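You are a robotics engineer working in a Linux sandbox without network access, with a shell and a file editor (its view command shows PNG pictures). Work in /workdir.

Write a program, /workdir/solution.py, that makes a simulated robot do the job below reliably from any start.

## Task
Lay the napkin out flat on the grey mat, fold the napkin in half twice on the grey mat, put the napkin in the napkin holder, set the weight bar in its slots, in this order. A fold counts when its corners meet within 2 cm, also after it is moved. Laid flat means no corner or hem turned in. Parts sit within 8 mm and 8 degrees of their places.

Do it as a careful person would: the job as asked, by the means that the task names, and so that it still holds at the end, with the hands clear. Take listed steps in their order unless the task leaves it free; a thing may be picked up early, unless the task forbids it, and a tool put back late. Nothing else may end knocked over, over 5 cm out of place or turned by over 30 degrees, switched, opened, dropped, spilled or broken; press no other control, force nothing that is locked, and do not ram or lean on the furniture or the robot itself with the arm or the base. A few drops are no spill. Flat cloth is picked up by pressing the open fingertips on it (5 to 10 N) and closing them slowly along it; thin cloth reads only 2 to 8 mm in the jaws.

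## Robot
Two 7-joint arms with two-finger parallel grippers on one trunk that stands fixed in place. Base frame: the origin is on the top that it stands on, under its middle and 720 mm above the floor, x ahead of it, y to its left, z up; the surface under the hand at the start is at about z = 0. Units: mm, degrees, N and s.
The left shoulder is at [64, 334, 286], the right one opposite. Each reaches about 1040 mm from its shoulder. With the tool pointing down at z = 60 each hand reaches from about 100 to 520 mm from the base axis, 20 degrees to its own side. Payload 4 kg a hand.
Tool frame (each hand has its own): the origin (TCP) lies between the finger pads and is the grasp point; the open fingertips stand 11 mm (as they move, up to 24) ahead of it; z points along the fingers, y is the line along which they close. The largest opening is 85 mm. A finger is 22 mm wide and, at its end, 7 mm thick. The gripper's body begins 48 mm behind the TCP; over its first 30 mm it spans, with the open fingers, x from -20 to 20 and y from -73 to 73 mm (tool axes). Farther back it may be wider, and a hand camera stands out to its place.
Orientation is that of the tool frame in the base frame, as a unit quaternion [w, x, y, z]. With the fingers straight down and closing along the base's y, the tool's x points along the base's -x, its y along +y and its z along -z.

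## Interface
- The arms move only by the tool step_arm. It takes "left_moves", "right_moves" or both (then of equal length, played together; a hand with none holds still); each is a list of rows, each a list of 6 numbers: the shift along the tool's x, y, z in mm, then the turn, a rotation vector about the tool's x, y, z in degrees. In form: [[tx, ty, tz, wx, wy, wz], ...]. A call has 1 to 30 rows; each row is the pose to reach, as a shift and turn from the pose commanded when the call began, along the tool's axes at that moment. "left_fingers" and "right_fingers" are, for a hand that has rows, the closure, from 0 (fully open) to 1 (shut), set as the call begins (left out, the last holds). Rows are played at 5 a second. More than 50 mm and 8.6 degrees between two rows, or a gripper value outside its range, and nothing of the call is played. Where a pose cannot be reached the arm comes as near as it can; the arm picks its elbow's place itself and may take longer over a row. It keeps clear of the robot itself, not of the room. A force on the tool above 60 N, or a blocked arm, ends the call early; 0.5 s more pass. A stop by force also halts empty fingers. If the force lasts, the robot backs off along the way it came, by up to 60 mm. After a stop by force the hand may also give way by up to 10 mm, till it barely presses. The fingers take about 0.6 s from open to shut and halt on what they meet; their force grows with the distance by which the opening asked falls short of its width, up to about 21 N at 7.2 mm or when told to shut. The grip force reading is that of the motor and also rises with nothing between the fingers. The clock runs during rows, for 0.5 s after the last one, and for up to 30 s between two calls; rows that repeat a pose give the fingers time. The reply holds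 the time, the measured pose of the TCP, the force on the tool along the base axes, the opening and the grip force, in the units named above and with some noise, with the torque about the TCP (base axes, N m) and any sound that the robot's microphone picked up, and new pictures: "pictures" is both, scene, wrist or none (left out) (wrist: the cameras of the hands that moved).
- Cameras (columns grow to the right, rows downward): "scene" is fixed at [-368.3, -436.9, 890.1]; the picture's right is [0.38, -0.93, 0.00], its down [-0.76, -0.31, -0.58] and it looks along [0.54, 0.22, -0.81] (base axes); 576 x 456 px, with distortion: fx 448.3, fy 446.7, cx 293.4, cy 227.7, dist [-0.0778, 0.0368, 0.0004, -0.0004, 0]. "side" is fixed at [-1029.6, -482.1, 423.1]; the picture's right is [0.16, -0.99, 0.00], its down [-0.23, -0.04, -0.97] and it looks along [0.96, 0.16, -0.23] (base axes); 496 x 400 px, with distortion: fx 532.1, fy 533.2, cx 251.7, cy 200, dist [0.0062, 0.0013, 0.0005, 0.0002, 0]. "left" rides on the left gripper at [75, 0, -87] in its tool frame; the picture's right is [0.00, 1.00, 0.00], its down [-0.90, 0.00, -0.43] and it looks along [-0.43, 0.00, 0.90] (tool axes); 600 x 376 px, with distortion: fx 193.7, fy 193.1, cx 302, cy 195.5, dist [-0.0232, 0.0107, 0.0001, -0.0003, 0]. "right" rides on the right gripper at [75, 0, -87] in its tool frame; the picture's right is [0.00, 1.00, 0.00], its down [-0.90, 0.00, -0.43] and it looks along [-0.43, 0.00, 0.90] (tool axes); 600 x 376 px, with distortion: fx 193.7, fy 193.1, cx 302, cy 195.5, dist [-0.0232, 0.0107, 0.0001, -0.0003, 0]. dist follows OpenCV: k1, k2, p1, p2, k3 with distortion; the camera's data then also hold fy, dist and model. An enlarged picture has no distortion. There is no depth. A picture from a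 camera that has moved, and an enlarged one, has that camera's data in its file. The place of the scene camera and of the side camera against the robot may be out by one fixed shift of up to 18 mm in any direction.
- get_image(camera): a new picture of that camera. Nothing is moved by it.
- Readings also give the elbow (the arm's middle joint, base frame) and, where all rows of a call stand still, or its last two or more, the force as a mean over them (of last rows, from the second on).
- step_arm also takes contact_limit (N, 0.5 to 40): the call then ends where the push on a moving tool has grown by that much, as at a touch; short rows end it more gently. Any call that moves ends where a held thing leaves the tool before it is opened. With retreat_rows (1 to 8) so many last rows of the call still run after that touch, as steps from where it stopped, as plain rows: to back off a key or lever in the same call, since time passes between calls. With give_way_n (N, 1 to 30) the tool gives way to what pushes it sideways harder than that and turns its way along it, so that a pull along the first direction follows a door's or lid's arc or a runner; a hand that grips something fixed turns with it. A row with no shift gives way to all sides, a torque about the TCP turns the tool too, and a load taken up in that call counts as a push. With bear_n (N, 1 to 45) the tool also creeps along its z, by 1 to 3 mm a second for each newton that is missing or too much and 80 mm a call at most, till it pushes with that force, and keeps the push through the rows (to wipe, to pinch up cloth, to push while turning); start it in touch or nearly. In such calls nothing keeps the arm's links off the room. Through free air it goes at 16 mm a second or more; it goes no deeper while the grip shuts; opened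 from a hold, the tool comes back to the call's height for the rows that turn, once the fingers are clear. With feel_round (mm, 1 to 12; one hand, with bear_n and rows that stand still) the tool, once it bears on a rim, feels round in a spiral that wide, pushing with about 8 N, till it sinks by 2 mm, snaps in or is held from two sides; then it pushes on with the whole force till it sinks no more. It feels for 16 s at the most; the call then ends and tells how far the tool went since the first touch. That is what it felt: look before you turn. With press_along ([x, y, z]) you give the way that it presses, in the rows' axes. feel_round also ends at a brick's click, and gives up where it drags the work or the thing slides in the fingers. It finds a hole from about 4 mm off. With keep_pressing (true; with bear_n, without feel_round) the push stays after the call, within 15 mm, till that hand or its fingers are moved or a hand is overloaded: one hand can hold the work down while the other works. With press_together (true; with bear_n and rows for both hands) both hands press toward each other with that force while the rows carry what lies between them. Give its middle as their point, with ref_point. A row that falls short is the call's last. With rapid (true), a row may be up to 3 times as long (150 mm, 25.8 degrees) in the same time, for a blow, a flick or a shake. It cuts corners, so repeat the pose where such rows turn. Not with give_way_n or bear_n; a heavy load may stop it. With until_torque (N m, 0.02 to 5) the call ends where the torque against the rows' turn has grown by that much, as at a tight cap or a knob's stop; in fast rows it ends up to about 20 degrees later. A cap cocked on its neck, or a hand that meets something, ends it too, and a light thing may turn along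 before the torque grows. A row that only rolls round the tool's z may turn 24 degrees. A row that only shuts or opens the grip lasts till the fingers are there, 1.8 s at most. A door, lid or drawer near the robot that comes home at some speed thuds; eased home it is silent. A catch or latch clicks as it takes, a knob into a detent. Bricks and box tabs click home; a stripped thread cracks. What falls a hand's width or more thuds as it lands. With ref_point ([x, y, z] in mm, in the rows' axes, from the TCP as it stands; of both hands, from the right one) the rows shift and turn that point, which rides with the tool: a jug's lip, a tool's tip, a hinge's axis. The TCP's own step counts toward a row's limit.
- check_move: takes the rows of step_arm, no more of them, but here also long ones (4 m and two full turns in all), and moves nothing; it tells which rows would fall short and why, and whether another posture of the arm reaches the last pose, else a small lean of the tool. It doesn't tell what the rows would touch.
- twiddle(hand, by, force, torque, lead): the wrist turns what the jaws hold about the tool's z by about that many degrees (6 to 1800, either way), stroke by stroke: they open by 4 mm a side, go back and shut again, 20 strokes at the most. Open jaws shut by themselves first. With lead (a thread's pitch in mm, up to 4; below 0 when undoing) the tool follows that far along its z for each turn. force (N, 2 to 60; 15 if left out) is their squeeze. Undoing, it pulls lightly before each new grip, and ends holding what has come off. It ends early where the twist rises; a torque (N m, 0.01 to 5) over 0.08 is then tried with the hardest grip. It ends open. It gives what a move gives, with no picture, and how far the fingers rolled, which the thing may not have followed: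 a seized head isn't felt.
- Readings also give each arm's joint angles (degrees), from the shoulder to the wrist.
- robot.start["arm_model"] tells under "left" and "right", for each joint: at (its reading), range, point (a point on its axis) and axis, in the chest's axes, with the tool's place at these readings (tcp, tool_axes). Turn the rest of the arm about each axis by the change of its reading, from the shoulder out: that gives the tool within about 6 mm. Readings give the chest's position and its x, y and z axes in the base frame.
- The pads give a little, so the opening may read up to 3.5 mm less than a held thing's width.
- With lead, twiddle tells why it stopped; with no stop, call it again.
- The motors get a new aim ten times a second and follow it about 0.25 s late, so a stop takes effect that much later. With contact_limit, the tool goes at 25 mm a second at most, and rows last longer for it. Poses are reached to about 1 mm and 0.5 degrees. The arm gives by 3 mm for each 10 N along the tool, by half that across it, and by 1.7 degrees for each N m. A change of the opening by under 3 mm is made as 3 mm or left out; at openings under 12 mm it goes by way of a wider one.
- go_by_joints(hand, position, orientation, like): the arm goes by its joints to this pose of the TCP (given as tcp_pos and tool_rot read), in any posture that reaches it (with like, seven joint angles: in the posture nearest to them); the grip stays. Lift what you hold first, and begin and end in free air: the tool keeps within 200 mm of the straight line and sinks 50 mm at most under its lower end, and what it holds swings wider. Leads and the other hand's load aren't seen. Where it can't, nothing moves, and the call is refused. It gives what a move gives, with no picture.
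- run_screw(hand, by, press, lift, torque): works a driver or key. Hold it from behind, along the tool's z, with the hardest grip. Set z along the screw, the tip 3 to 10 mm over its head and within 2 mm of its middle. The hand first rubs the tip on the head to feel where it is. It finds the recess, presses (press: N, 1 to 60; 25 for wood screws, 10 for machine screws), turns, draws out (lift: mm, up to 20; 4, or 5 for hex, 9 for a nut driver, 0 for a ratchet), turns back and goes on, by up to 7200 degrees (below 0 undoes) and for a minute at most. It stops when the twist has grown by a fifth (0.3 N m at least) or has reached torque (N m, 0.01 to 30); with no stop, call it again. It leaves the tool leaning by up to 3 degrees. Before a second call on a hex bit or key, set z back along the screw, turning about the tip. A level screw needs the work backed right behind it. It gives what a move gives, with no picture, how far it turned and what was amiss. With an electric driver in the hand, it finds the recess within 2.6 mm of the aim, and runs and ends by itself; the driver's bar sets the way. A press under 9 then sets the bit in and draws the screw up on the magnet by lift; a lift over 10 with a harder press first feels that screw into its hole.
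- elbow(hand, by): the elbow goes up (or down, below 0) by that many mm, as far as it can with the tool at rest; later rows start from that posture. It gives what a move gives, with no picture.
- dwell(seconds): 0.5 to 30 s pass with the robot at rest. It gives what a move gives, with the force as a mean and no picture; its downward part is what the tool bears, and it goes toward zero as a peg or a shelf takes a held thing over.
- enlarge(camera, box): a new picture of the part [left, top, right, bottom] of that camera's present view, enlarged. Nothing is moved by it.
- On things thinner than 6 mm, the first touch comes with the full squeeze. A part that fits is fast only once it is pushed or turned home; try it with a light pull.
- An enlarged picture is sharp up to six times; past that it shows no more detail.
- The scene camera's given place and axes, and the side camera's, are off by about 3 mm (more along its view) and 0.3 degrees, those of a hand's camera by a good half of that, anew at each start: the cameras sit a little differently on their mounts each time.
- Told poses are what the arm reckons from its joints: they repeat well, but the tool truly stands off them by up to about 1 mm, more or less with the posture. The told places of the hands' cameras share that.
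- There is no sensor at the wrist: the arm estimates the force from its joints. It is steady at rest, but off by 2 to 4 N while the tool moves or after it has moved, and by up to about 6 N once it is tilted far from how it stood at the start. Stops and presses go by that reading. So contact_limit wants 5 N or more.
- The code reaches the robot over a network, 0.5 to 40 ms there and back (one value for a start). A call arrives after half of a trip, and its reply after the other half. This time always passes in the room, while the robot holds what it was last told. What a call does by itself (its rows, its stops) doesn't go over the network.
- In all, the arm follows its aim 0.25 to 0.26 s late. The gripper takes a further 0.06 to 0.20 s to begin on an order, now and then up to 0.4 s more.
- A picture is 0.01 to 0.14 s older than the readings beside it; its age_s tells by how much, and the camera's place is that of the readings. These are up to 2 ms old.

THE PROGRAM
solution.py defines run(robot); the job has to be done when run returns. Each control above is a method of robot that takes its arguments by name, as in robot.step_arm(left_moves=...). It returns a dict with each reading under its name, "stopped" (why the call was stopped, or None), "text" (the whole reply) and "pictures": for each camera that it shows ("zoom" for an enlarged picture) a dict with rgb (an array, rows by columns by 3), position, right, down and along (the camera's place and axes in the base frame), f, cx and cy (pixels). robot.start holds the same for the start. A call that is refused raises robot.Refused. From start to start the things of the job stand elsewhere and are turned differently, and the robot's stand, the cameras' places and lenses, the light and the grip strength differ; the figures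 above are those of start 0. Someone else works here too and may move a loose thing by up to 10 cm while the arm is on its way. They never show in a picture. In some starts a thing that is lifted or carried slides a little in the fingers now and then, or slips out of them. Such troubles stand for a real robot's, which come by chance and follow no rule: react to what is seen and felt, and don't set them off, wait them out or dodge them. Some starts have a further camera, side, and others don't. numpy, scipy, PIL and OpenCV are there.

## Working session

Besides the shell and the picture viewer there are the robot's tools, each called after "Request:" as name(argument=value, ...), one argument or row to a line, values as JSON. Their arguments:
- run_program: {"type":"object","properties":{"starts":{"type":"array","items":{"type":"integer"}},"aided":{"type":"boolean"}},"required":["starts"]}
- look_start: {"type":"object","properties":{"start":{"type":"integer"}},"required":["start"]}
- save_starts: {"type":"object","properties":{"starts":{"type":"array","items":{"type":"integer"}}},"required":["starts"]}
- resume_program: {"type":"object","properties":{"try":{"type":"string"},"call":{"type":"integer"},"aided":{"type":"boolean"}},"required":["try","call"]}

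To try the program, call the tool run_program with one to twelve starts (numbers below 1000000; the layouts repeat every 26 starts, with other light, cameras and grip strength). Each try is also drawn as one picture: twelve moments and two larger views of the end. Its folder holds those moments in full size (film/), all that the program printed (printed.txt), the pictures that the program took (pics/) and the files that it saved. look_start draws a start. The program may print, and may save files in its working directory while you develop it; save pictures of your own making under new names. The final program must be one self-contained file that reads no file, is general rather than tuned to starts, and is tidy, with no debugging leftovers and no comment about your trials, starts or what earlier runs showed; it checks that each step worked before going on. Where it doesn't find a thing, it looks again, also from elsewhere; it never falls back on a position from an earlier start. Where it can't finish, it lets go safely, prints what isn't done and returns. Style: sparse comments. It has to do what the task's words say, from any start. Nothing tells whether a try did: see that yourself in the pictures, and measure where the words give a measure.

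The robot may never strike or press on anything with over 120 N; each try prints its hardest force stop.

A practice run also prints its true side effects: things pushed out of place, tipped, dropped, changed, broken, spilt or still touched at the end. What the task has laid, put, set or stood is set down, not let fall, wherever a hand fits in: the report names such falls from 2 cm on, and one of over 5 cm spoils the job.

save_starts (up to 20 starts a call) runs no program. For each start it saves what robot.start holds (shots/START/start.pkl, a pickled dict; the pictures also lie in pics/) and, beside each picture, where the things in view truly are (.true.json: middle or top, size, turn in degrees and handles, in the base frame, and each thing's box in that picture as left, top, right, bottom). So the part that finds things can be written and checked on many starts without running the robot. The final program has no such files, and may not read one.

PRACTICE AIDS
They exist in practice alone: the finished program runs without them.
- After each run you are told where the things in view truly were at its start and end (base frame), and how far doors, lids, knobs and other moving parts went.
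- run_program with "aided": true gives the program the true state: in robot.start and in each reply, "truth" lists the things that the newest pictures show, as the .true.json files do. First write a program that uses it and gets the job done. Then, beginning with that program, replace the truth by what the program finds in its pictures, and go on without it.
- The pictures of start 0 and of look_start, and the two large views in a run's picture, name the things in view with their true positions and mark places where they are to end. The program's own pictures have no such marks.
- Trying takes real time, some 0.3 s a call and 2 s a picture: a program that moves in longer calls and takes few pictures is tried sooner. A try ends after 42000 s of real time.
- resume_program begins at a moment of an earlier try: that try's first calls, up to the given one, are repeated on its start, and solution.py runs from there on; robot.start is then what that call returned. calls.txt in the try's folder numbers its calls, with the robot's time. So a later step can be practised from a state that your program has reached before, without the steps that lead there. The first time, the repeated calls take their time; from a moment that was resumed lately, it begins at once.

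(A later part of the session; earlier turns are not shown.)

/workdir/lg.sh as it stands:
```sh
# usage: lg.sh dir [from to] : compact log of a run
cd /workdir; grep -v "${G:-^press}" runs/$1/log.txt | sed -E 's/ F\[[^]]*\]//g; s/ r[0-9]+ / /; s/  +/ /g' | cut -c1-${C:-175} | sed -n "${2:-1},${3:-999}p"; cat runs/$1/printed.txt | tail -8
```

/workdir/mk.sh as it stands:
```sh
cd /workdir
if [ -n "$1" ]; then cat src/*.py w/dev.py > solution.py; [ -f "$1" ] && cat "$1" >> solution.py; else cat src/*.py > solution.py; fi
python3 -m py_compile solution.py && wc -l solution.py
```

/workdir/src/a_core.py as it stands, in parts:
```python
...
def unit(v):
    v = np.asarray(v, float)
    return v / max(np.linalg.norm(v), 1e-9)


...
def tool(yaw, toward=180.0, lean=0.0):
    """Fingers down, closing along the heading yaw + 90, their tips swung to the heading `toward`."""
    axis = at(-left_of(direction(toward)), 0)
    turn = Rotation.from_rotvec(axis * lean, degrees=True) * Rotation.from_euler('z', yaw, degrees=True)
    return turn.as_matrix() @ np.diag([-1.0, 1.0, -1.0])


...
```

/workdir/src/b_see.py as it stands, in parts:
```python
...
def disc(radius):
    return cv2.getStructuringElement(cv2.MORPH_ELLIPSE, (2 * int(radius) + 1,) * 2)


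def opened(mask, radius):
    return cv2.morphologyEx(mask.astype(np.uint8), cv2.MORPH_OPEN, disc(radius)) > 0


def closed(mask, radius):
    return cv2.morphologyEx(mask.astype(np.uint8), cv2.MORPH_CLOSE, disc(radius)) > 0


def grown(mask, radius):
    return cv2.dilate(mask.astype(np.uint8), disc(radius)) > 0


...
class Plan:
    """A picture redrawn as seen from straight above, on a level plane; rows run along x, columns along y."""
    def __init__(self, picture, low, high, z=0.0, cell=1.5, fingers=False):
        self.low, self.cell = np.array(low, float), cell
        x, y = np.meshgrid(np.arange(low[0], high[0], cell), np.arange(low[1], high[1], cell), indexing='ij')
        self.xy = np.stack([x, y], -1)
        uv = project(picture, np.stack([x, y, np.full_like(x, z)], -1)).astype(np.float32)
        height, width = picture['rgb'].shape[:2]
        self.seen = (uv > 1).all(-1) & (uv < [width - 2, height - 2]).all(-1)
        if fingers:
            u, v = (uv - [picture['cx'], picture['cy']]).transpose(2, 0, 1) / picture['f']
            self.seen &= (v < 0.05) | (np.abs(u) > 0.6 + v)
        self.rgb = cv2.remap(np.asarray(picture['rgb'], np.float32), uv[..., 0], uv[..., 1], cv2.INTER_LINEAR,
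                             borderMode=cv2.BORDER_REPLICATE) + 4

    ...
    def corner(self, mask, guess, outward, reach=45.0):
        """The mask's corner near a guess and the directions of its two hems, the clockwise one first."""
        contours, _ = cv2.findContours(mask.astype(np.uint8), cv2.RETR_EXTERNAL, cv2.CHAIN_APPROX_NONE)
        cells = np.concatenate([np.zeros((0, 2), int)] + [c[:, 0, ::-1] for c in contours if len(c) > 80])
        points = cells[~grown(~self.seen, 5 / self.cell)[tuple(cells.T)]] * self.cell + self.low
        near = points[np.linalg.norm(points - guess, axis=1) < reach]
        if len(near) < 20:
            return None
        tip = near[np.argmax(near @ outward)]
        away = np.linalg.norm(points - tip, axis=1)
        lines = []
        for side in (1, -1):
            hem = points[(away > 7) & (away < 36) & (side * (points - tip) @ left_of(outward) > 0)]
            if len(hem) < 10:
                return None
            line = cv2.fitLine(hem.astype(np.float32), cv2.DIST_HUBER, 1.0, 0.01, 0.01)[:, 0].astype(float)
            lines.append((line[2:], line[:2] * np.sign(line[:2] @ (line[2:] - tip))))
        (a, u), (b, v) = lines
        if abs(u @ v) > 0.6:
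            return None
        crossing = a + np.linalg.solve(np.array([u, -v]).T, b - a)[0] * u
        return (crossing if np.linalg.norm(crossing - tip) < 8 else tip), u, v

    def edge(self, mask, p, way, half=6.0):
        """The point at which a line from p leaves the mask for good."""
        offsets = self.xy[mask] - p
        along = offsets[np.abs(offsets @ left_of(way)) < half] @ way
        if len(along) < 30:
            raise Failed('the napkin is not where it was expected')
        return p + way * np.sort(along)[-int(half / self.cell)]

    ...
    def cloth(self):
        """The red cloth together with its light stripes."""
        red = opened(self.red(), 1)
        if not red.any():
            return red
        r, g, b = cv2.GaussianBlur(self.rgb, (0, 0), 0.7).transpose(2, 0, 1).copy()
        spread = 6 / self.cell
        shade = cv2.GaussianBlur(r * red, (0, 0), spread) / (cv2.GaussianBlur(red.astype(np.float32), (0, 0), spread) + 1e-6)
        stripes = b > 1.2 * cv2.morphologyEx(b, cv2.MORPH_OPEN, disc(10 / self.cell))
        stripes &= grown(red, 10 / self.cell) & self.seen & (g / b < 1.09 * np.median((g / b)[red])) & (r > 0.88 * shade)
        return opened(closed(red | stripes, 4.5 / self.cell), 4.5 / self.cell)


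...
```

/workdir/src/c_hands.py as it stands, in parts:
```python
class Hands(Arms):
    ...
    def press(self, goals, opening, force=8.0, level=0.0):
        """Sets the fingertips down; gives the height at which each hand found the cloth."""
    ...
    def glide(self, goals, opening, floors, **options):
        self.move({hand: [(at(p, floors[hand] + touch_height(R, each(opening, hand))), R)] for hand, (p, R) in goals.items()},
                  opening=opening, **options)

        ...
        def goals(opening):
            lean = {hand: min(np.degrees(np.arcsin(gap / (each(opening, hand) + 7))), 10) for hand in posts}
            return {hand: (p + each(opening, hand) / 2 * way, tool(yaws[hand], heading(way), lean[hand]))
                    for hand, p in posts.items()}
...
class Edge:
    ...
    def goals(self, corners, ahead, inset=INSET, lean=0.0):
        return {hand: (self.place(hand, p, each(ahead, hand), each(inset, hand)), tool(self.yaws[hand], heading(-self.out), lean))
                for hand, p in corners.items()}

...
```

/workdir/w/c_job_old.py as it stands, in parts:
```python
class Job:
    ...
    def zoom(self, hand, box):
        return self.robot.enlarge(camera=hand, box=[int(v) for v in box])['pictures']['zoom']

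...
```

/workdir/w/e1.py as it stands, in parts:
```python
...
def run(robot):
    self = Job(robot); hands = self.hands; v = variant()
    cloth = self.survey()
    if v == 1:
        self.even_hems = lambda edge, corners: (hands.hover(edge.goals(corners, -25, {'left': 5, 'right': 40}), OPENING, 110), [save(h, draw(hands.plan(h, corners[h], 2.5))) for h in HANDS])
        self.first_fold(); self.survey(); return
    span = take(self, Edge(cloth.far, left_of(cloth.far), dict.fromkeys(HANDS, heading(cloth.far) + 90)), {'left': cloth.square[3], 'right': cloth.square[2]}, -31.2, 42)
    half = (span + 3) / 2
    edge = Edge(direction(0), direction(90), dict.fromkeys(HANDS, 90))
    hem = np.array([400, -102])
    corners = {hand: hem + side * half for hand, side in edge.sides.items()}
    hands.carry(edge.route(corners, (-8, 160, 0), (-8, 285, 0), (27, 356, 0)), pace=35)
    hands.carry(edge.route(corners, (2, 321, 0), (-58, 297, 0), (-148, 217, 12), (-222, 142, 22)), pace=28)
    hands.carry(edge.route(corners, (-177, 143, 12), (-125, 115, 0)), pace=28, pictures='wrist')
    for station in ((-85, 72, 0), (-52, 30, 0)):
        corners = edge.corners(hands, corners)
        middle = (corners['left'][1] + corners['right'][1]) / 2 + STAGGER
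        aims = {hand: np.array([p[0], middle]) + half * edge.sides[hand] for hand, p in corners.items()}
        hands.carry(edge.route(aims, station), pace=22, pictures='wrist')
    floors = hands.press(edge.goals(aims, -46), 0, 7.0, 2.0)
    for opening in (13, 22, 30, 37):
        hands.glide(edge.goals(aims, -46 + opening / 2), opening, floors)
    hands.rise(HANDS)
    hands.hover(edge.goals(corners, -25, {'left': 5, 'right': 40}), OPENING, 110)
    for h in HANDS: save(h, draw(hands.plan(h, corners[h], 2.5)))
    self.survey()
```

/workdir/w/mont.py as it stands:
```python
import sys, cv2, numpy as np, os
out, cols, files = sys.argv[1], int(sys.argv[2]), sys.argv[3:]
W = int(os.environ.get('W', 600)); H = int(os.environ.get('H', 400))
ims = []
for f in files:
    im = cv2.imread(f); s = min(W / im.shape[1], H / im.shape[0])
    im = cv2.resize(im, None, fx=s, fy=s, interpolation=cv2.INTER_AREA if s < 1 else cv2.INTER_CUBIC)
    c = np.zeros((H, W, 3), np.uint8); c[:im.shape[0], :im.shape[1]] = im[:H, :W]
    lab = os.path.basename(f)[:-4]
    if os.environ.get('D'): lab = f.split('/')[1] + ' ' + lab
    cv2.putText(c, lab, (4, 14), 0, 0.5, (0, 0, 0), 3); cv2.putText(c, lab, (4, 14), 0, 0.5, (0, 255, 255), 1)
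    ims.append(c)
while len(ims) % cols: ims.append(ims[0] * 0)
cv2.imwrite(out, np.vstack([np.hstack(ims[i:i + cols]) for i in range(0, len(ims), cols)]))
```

```bash
cd /workdir; for d in $(ls runs | tail -2); do sh lg.sh $d | tail -n +5; done; W=400 H=400 python3 w/mont.py w/m0.png 3 $(for d in $(ls runs | tail -2); do ls runs/$d/s[0-9]*.png | tail -3; done)
```

```text
 TRUE folds 0 open 0.98 top 6.0 mid [240.0, -96.0, 1.0] d03 372 d12 372 spread 533.2 [[55,95,1],[44,-277,1],[416,-282,1],[427,94,4]]
hover:8 t86.2 l[409,89,74] w41.7 r[396,-274,75] w42.3 | [[55,95,1],[44,-277,1],[416,-282,1],[427,94,4]] 0.98 6.0
 CORNER [427. 97.] ([427.0, 95.7], -173, -88)
 CORNER [ 412. -282.] ([427.4, -281.0], 97, 180)
pinch:1 t95.6 l[397,85,1] w3.9 r[396,-278,1] w5.3 | [[74,99,1],[64,-279,2],[398,-281,2],[410,93,0]] 0.92 17.0
take:3 t96.7 l[387,87,37] w2.0 r[386,-278,40] w2.0 | [[74,99,1],[65,-280,2],[386,-281,40],[394,92,21]] 0.87 52.0
run:11 t100.2 l[428,80,356] w2.0 r[427,-284,355] w2.0 | [[411,92,28],[399,-284,25],[427,-287,355],[435,85,341]] 0.09 370.0
run:14 t103.6 l[177,82,143] w2.0 r[177,-285,142] w2.0 | [[419,89,9],[424,-283,8],[178,-288,142],[177,87,126]] 0.67 156.0
run:5 t105.1 l[275,81,115] w2.0 r[275,-286,116] w2.0 | [[419,89,9],[424,-283,7],[276,-289,117],[283,86,100]] 0.53 129.0
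 CORNER [400. 89.] ([422.2, 89.5], 179, -94)
 CORNER [ 400. -293.] ([434.3, -282.3], 94, -178)
run:4 t106.7 l[338,95,72] w2.0 r[350,-272,71] w2.0 | [[419,89,8],[424,-283,8],[350,-275,72],[346,101,57]] 0.47 86.0
 CORNER [422. 90.] ([420.1, 89.6], 180, -92)
 CORNER [ 434. -282.] ([431.6, -283.2], 90, 180)
run:3 t108.0 l[368,94,30] w2.0 r[380,-272,31] w2.0 | [[419,89,8],[424,-283,8],[380,-275,31],[377,99,15]] 0.47 44.0
run:1 t111.0 l[381,94,2] w12.9 r[391,-273,3] w12.9 | [[425,89,6],[428,-278,8],[398,-275,1],[401,99,1]] 0.47 27.0
run:1 t112.2 l[386,94,2] w21.6 r[397,-272,3] w22.1 | [[427,88,7],[427,-278,8],[408,-275,2],[410,98,1]] 0.47 25.0
run:1 t113.5 l[389,95,1] w30.0 r[400,-272,3] w30.0 | [[429,88,0],[428,-278,4],[408,-274,2],[419,99,1]] 0.48 25.0
run:1 t114.7 l[392,95,1] w36.7 r[404,-272,3] w37.2 | [[431,88,1],[429,-278,3],[407,-274,2],[423,98,1]] 0.48 24.0
rise:2 t115.7 l[392,95,75] w36.7 r[404,-272,75] w37.2 | [[430,88,1],[427,-279,8],[410,-274,7],[423,96,1]] 0.48 25.0
hover:2 t117.2 l[395,84,110] w85.1 r[407,-243,110] w85.1 | [[430,88,1],[427,-279,8],[410,-274,7],[423,96,1]] 0.48 25.0
survey:8 t119.5 l[330,131,388] w85.1 r[398,-520,250] w85.1 | [[430,88,1],[427,-279,8],[410,-274,7],[423,96,1]] 0.48 25.0
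 SEEN area 0.452 corners [[246, 88], [256, -288], [426, -274], [426, 84]] len [377.0, 172.0, 357.0, 180.0] square [[241, 89], [256, -299], [426, -274], [429, 98]]
 TRUE folds 0 open 0.48 top 25.0 mid [339.0, -95.0, 3.0] d03 11 d12 18 spread 375.1 [[430,88,1],[427,-279,8],[410,-274,7],[423,96,1]]
 TRUE folds 0 open 0.98 top 6.0 mid [240.0, -96.0, 1.0] d03 372 d12 372 spread 533.2 [[55,95,1],[44,-277,1],[416,-282,1],[427,94,4]]
 STRIPE from [ 226. -282.] 35.4
hover:8 t86.3 l[413,88,74] w37.5 r[400,-275,74] w37.5 | [[55,95,1],[44,-277,1],[416,-282,1],[427,94,4]] 0.98 6.0
 CORNER [426. 96.] ([426.9, 95.2], -174, -88)
 CORNER [ 412. -282.] ([418.6, -281.9], 90, -179)
pinch:1 t90.4 l[415,86,1] w2.0 r[406,-274,1] w2.0 | [[73,97,1],[65,-281,2],[406,-281,5],[416,88,1]] 0.94 12.0
plough:3 t91.7 l[404,88,36] w2.0 r[396,-274,38] w2.0 | [[73,97,1],[65,-281,2],[396,-281,42],[406,90,36]] 0.91 48.0
first_fold:11 t94.5 l[434,73,373] w2.0 r[435,-288,371] w2.0 | [[460,80,29],[465,-295,27],[435,-296,375],[435,76,373]] 0.11 385.0
first_fold:15 t98.1 l[171,72,139] w2.0 r[170,-286,140] w1.7 | [[414,78,8],[415,-297,8],[171,-294,144],[171,74,138]] 0.69 150.0
first_fold:6 t99.9 l[290,72,110] w2.0 r[290,-287,111] w1.7 | [[414,78,8],[415,-297,8],[291,-294,114],[291,75,110]] 0.52 122.0
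 CORNER [408. 80.] ([414.9, 79.0], 180, -92)
 CORNER [ 408. -294.] ([423.5, -297.1], 91, -180)
first_fold:4 t101.3 l[331,80,62] w2.0 r[340,-281,61] w1.7 | [[414,78,8],[415,-297,8],[340,-289,66],[332,82,61]] 0.51 74.0
 CORNER [415. 79.] ([415.1, 78.5], 180, -93)
 CORNER [ 423. -297.] ([421.7, -296.9], 87, -180)
first_fold:2 t102.2 l[365,78,39] w2.0 r[372,-281,39] w1.7 | [[415,78,8],[415,-297,8],[372,-288,43],[366,80,39]] 0.49 51.0
first_fold:1 t103.3 l[365,78,39] w50.4 r[372,-281,39] w50.4 | [[416,78,2],[416,-297,8],[410,-286,6],[397,82,3]] 0.5 15.0
rise:1 t104.0 l[365,78,76] w50.4 r[371,-280,75] w50.4 | [[416,78,2],[416,-297,8],[410,-286,6],[397,82,3]] 0.5 15.0
hover:2 t105.9 l[390,74,109] w85.1 r[396,-257,109] w85.1 | [[416,78,2],[416,-297,8],[410,-286,6],[397,82,3]] 0.5 15.0
survey:7 t108.0 l[330,130,388] w85.1 r[400,-521,251] w85.1 | [[416,78,2],[416,-297,8],[410,-286,6],[397,82,3]] 0.5 15.0
 SEEN area 0.483 corners [[228, 67], [230, -294], [414, -294], [413, 73]] len [362.0, 184.0, 368.0, 185.0] square [[230, 71], [232, -304], [417, -299], [414, 83]]
 TRUE folds 1 open 0.5 top 15.0 mid [322.0, -109.0, 2.0] d03 19 d12 13 spread 379.5 [[416,78,2],[416,-297,8],[410,-286,6],[397,82,3]]
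```

View /workdir/w/m0.png

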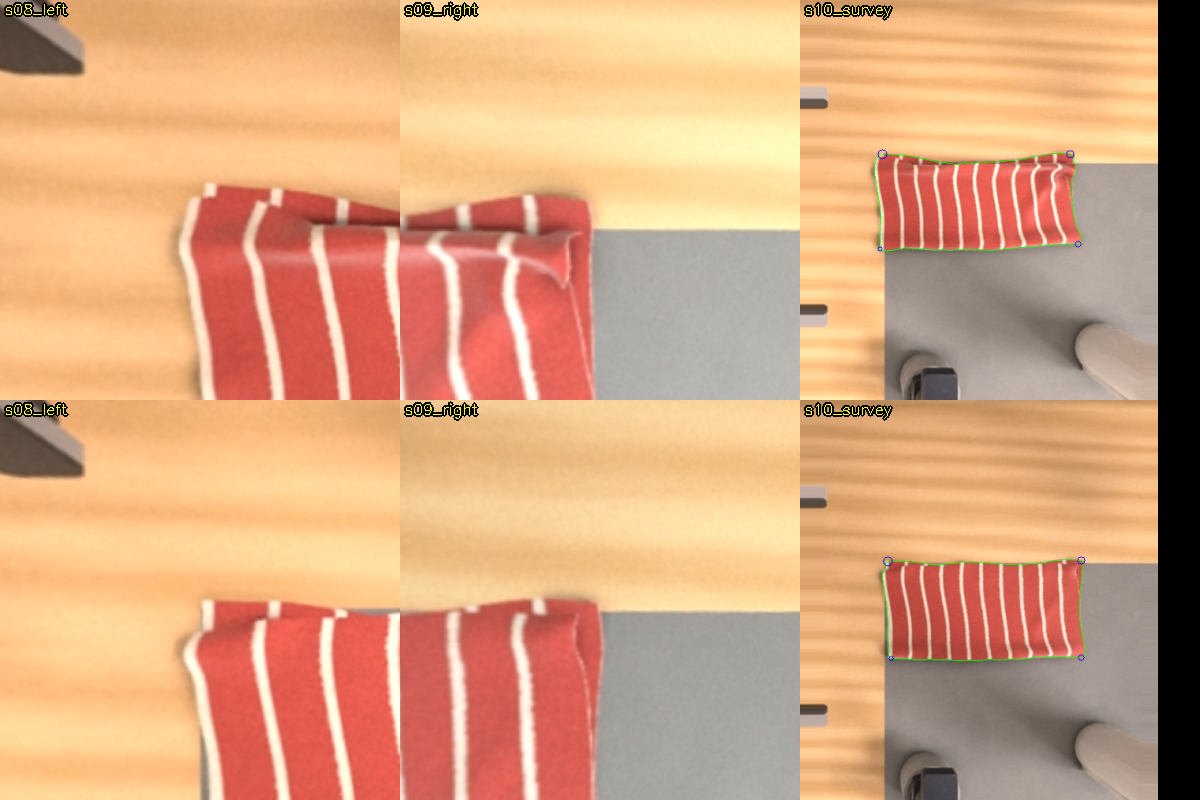

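```bash
cd /workdir; ls runs/111_start15/pics | head -8; W=480 H=400 python3 w/mont.py w/m0.png 4 runs/111_start15/s0[23]*.png runs/112_start15/s0[23]*.png $(ls runs/111_start15/pics/*right.png | head -2) $(ls runs/111_start15/pics/*left.png | head -2)
```

```text
064_zoom.json
064_zoom.png
065_left.json
065_left.png
065_right.json
065_right.png
076_left.json
076_left.png
```

View /workdir/w/m0.png

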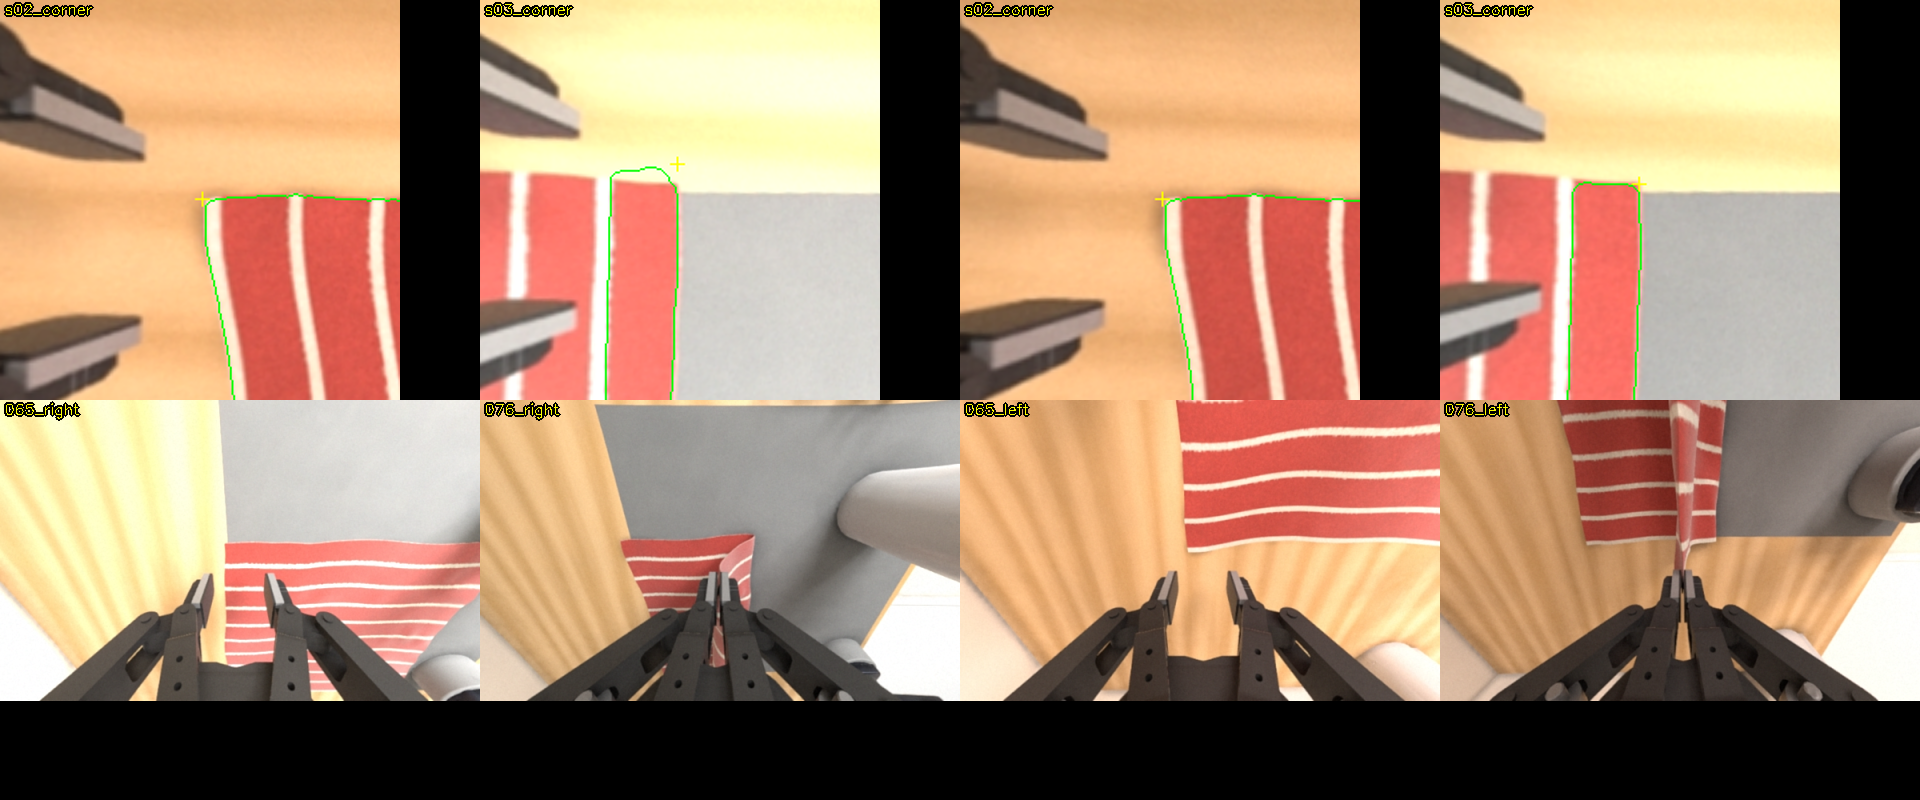

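```bash
cd /workdir; cat runs/111_start15/pics/065_right.json | head -c 700; echo; cat > w/off.py <<'E'
import json, glob, cv2, numpy as np, sys
exec(open('/workdir/src/a_core.py').read()); exec(open('/workdir/src/b_see.py').read())
def load(f):
    j = json.load(open(f[:-4] + '.json')); j = j.get('camera', j) if isinstance(j.get('camera'), dict) else j
    j['rgb'] = cv2.imread(f)[..., ::-1].copy(); j.setdefault('f', j.get('fx')); return j
def show(P, mask, marks=()):
    im = np.clip(P.rgb, 0, 255).astype(np.uint8).copy()
    im[mask & ~(cv2.erode(mask.astype(np.uint8), disc(1)) > 0)] = (0, 0, 255)
    for p in marks: cv2.drawMarker(im, tuple(int(round(v)) for v in ((np.array(p[:2]) - P.low) / P.cell)[::-1]), (0, 255, 0), 0, 8)
    return np.ascontiguousarray(im[::-1, ::-1, ::-1])
def sheet(ims, cols, out, size=None):
    if size: ims = [cv2.resize(i, size, interpolation=cv2.INTER_AREA) for i in ims]
    while len(ims) % cols: ims.append(ims[0] * 0)
    cv2.imwrite(out, np.vstack([np.hstack(ims[i:i + cols]) for i in range(0, len(ims), cols)]))
E
cat > w/t1.py <<'E'
exec(open('/workdir/w/off.py').read())
for f in ['runs/111_start15/pics/065_right.png', 'runs/111_start15/pics/065_left.png', 'runs/111_start15/pics/064_zoom.png'] + sorted(glob.glob('runs/106_start[12]/pics/*left.png'))[::6] + sorted(glob.glob('runs/10[56]_start[127]/pics/*zoom.png'))[::6]:
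    p = load(f); c = np.array(p['position'][:2])
    P = Plan(p, c - 200, c + 200, 1.5, 1.0, fingers='zoom' not in f)
    red = opened(P.red(), 1); inner = opened(closed(red, 6) & ~red, 1)
    w = (P.rgb[..., 1] / P.rgb[..., 2] > 1.12) & P.seen & ~grown(red, 12)
    m = lambda k: np.median(P.rgb[k], 0).round().astype(int).tolist() if k.any() else None
    top = inner & (P.rgb[..., 2] > np.percentile(P.rgb[..., 2][inner], 50)) if inner.any() else inner
    print(f[5:], 'red', m(red), 'stripe', m(top), 'wood', m(w), 'woodmax', w.any() and np.percentile(P.rgb[w], 98, axis=0).round().tolist())
E
python3 w/t1.py
```

```text
{"position": [394.8, -349.0, 186.6], "right": [-0.9997, 0.0267, -0.0015], "down": [0.0235, 0.9041, 0.4267], "along": [0.0127, 0.4265, -0.9044], "f": 193.7, "cx": 302.0, "cy": 195.5, "fy": 193.1, "dist": [-0.0232, 0.0107, 0.0001, -0.0003, 0], "model": "radial", "age_s": 0.045}
111_start15/pics/065_right.png red [258, 141, 130] stripe [259, 258, 256] wood [259, 258, 196] woodmax [259.0, 259.0, 228.0]
111_start15/pics/065_left.png red [225, 94, 82] stripe [259, 245, 220] wood [250, 188, 130] woodmax [259.0, 222.0, 161.0]
111_start15/pics/064_zoom.png red [200, 81, 70] stripe [258, 220, 197] wood [247, 186, 129] woodmax [259.0, 209.0, 151.0]
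106_start1/pics/000_left.png red [161, 74, 61] stripe [217, 177, 155] wood [220, 180, 122] woodmax [246.0, 204.0, 142.0]
106_start1/pics/047_left.png red [177, 79, 67] stripe [227, 211, 185] wood [211, 172, 115] woodmax [238.0, 208.0, 149.0]
106_start1/pics/100_left.png red [195, 110, 96] stripe [235, 208, 181] wood [227, 193, 143] woodmax [259.0, 256.0, 188.0]
106_start2/pics/045_left.png red [210, 89, 76] stripe [259, 234, 202] wood [240, 182, 121] woodmax [259.0, 214.0, 149.0]
105_start7/pics/036_zoom.png red [176, 76, 64] stripe [236, 212, 185] wood [218, 177, 119] woodmax [239.0, 198.0, 138.0]
106_start1/pics/035_zoom.png red [177, 78, 65] stripe [228, 205, 179] wood [218, 178, 120] woodmax [235.0, 202.0, 142.0]
106_start2/pics/025_zoom.png red [188, 77, 64] stripe [243, 203, 176] wood [225, 171, 114] woodmax [250.0, 200.0, 139.0]
```

```bash
cd /workdir; cp src/b_see.py w/b_see_old.py; python3 - <<'E'
def sub(path, a, b, n=1):
    s = open(path).read(); assert a in s, a; open(path, 'w').write(s.replace(a, b, n))
B = 'src/b_see.py'
sub(B, "        self.seen = (uv > 1).all(-1) & (uv < [width - 2, height - 2]).all(-1)\n", "        self.seen = self.clear = (uv > 1).all(-1) & (uv < [width - 2, height - 2]).all(-1)\n")
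sub(B, "self.seen &= (v < 0.05) | (np.abs(u) > 0.6 + v)", "self.clear = self.seen & ((v < 0.05) | (np.abs(u) > 0.6 + v))")
sub(B, "grown(~self.seen, 5 / self.cell)", "grown(~self.clear, 5 / self.cell)")
sub(B, """        stripes &= grown(red, 10 / self.cell) & self.seen & (g / b < 1.09 * np.median((g / b)[red])) & (r > 0.88 * shade)
""", """        stripes &= grown(red, 10 / self.cell) & self.seen & (r > 0.88 * shade)
        inner = stripes & closed(red, 6 / self.cell)
        stripes &= g / b < 1.07 * np.median((g / b)[inner if inner.any() else red])
""")
E
cat > w/t1.py <<'E'
exec(open('/workdir/w/off.py').read())
fs = [f for d in ('111_start15', '106_start1', '106_start2', '105_start7') for f in sorted(glob.glob('runs/%s/pics/*right.png' % d) + glob.glob('runs/%s/pics/*left.png' % d))]
fs = [f for f in fs if load(f)['position'][2] < 260 and load(f)['position'][1] > -450][::3][:32]
ims = []
for f in fs:
    p = load(f); c = np.array(p['position'][:2]) - 75 * unit(np.array(p['down'][:2])) * -1
    P = Plan(p, c - 110, c + 110, 1.5, 0.75, fingers=True)
    ims.append(show(P, P.cloth()))
sheet(ims, 8, 'w/m0.png', (250, 250))
E
python3 w/t1.py
```

```text
(no output)
```

View /workdir/w/m0.png

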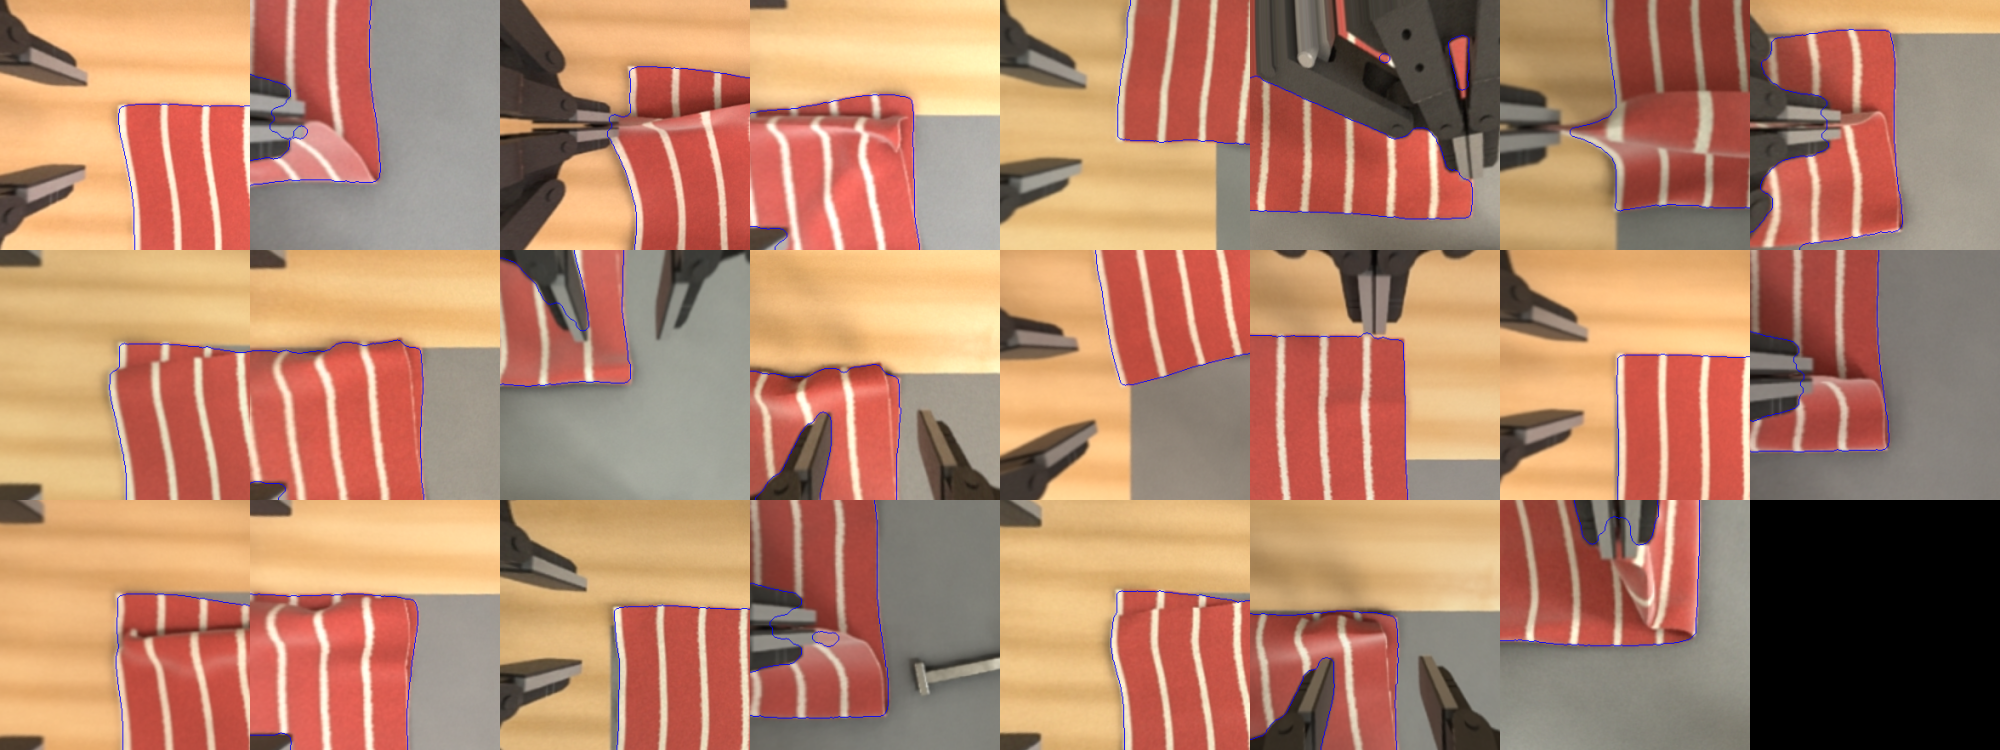

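```bash
cd /workdir; python3 - <<'E'
s = open('w/e1.py').read()
s = s.replace("hem = np.array([400, -102])", "hem = np.array([392, -110])").replace("if v == 1:", "if v == 9:")
s = s.replace("hands.glide(edge.goals(aims, -46 + opening / 2), opening, floors)", "hands.glide(edge.goals(aims, -46 + opening / 2, lean=-1.0), opening, floors)")
s = s.replace("hands.press(edge.goals(aims, -46), 0, 7.0, 2.0)", "hands.press(edge.goals(aims, -46, lean=-1.0), 0, 7.0, 2.0)")
open('w/e1.py', 'w').write(s)
E
python3 - <<'E'
exec(open('/workdir/w/off.py').read())
R = tool(90, 180, -5); print('fingers z', (R @ [0, 20, 0]).round(1), 'axis', R[:, 2].round(2))
E
echo 0 > w/variant.txt; sh mk.sh w/e1.py
```

```text
fingers z [-19.9   0.   -1.7] axis [ 0.09 -0.   -1.  ]
985 solution.py
```

Request:
resume_program(
  try="110_start15",
  call=48,
  aided=true,
)

```text
start 15: the program ran to its end; ended at 118 s after 22 calls; force stops 0; side effects: none; picture: runs/113_start15/film.png
truly, at the start (base frame, mm): napkin middle [253.0, -35.0, 11.0], its own corners [[91.0, 86.0, 1.0], [154.0, -182.0, 1.0], [311.0, -185.0, 3.0], [283.0, 127.0, 2.0]], 54% lying open; grey mat top [182.0, -180.0, 0.0], turned -90.0 degrees; napkin holder top [100.0, -580.0, 4.0], turned -90.0 degrees; weight bar middle [294.0, -616.0, 17.0], turned -77.0 degrees
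truly, at the end (base frame, mm): napkin middle [311.0, -111.0, 3.0], its own corners [[404.0, 72.0, 2.0], [400.0, -299.0, 1.0], [400.0, -287.0, 2.0], [394.0, 76.0, 1.0]], 47% lying open; grey mat top [182.0, -180.0, 0.0], turned -90.0 degrees; napkin holder top [100.0, -580.0, 4.0], turned -90.0 degrees; weight bar middle [294.0, -616.0, 17.0], turned -77.0 degrees; napkin holder middle [100.0, -580.0, 21.0], turned -90.0 degrees
```

```bash
cd /workdir; for d in $(ls runs | tail -1); do G=xx sh lg.sh $d | tail -n +5; done; W=400 H=400 python3 w/mont.py w/m0.png 4 $(for d in $(ls runs | tail -1); do ls runs/$d/s03*.png; ls runs/$d/s[0-9]*.png | tail -3; done)
```

```text
 TRUE folds 0 open 0.98 top 6.0 mid [240.0, -96.0, 1.0] d03 372 d12 372 spread 533.2 [[55,95,1],[44,-277,1],[416,-282,1],[427,94,4]]
hover:8 t86.4 l[409,88,75] w41.7 r[397,-275,75] w42.3 | [[55,95,1],[44,-277,1],[416,-282,1],[427,94,4]] 0.98 6.0
 CORNER [427. 96.] ([426.9, 95.2], -173, -88)
 CORNER [ 411. -282.] ([418.5, -281.4], 90, -178)
press:4 t87.8 l[396,86,1] w41.7 r[387,-274,1] w42.3 | [[55,95,1],[44,-277,1],[416,-282,1],[428,94,1]] 0.98 6.0
press:2 t89.5 l[398,86,-1] w42.3 r[387,-274,-1] w42.3 | [[55,95,1],[44,-278,1],[417,-282,0],[428,94,0]] 0.98 6.0
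pinch:1 t95.0 l[398,85,1] w2.0 r[387,-274,2] w3.1 | [[74,102,1],[62,-277,2],[400,-283,0],[411,92,0]] 0.94 16.0
take:3 t96.2 l[387,86,37] w2.0 r[376,-273,39] w2.5 | [[74,102,1],[62,-277,2],[384,-281,25],[391,92,21]] 0.86 53.0
run:11 t98.9 l[417,73,356] w2.0 r[418,-291,356] w2.5 | [[456,78,32],[451,-298,30],[425,-299,342],[422,78,341]] 0.13 371.0
run:14 t102.2 l[170,72,141] w2.0 r[170,-291,142] w2.5 | [[396,76,9],[397,-299,9],[171,-298,127],[169,77,124]] 0.64 156.0
run:5 t104.5 l[267,70,116] w2.0 r[267,-291,115] w2.5 | [[396,76,9],[397,-299,9],[276,-298,103],[267,75,99]] 0.52 130.0
 CORNER [392. 79.] ([400.2, 76.2], 178, -95)
 CORNER [ 392. -299.] ([407.6, -298.1], 94, -177)
run:4 t106.2 l[316,78,72] w2.0 r[323,-285,71] w2.5 | [[396,76,9],[397,-299,9],[331,-292,58],[316,84,55]] 0.48 86.0
 CORNER [400. 76.] ([398.4, 76.4], 180, -93)
 CORNER [ 408. -298.] ([404.6, -299.4], 88, 180)
run:3 t107.7 l[346,78,30] w2.0 r[353,-284,30] w2.5 | [[397,76,9],[397,-299,9],[361,-292,17],[347,84,13]] 0.47 45.0
press:2 t108.6 l[353,78,3] w2.0 r[358,-285,3] w2.5 | [[398,73,11],[396,-299,9],[373,-292,1],[367,80,1]] 0.47 26.0
press:2 t109.5 l[353,78,2] w2.0 r[358,-285,2] w2.5 | [[398,73,11],[396,-299,9],[373,-292,1],[368,80,1]] 0.47 26.0
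run:1 t110.8 l[359,77,2] w13.2 r[364,-285,2] w13.7 | [[401,72,7],[397,-299,8],[383,-292,1],[379,80,1]] 0.47 24.0
run:1 t112.0 l[363,78,2] w22.4 r[369,-285,2] w22.7 | [[402,73,6],[400,-299,1],[393,-291,1],[388,80,2]] 0.47 23.0
run:1 t113.2 l[367,78,2] w30.5 r[374,-284,1] w30.5 | [[402,74,1],[401,-299,0],[401,-290,1],[392,77,2]] 0.47 19.0
run:1 t114.4 l[372,78,2] w37.5 r[378,-285,1] w37.5 | [[404,72,2],[401,-299,1],[400,-287,2],[394,76,2]] 0.48 21.0
rise:2 t115.3 l[371,77,76] w37.5 r[379,-284,75] w37.2 | [[404,72,2],[400,-299,1],[400,-287,2],[394,76,1]] 0.47 21.0
hover:1 t116.5 l[374,71,110] w85.1 r[378,-260,110] w85.1 | [[404,72,2],[400,-299,1],[400,-287,2],[394,76,1]] 0.47 21.0
survey:7 t118.5 l[330,129,387] w85.1 r[399,-521,251] w85.1 | [[404,72,2],[400,-299,1],[400,-287,2],[394,76,1]] 0.47 21.0
 SEEN area 0.459 corners [[218, 68], [222, -308], [400, -290], [402, 68]] len [377.0, 178.0, 359.0, 184.0] square [[216, 72], [223, -312], [401, -299], [404, 76]]
 TRUE folds 0 open 0.47 top 21.0 mid [311.0, -111.0, 3.0] d03 11 d12 12 spread 375.0 [[404,72,2],[400,-299,1],[400,-287,2],[394,76,1]]
```

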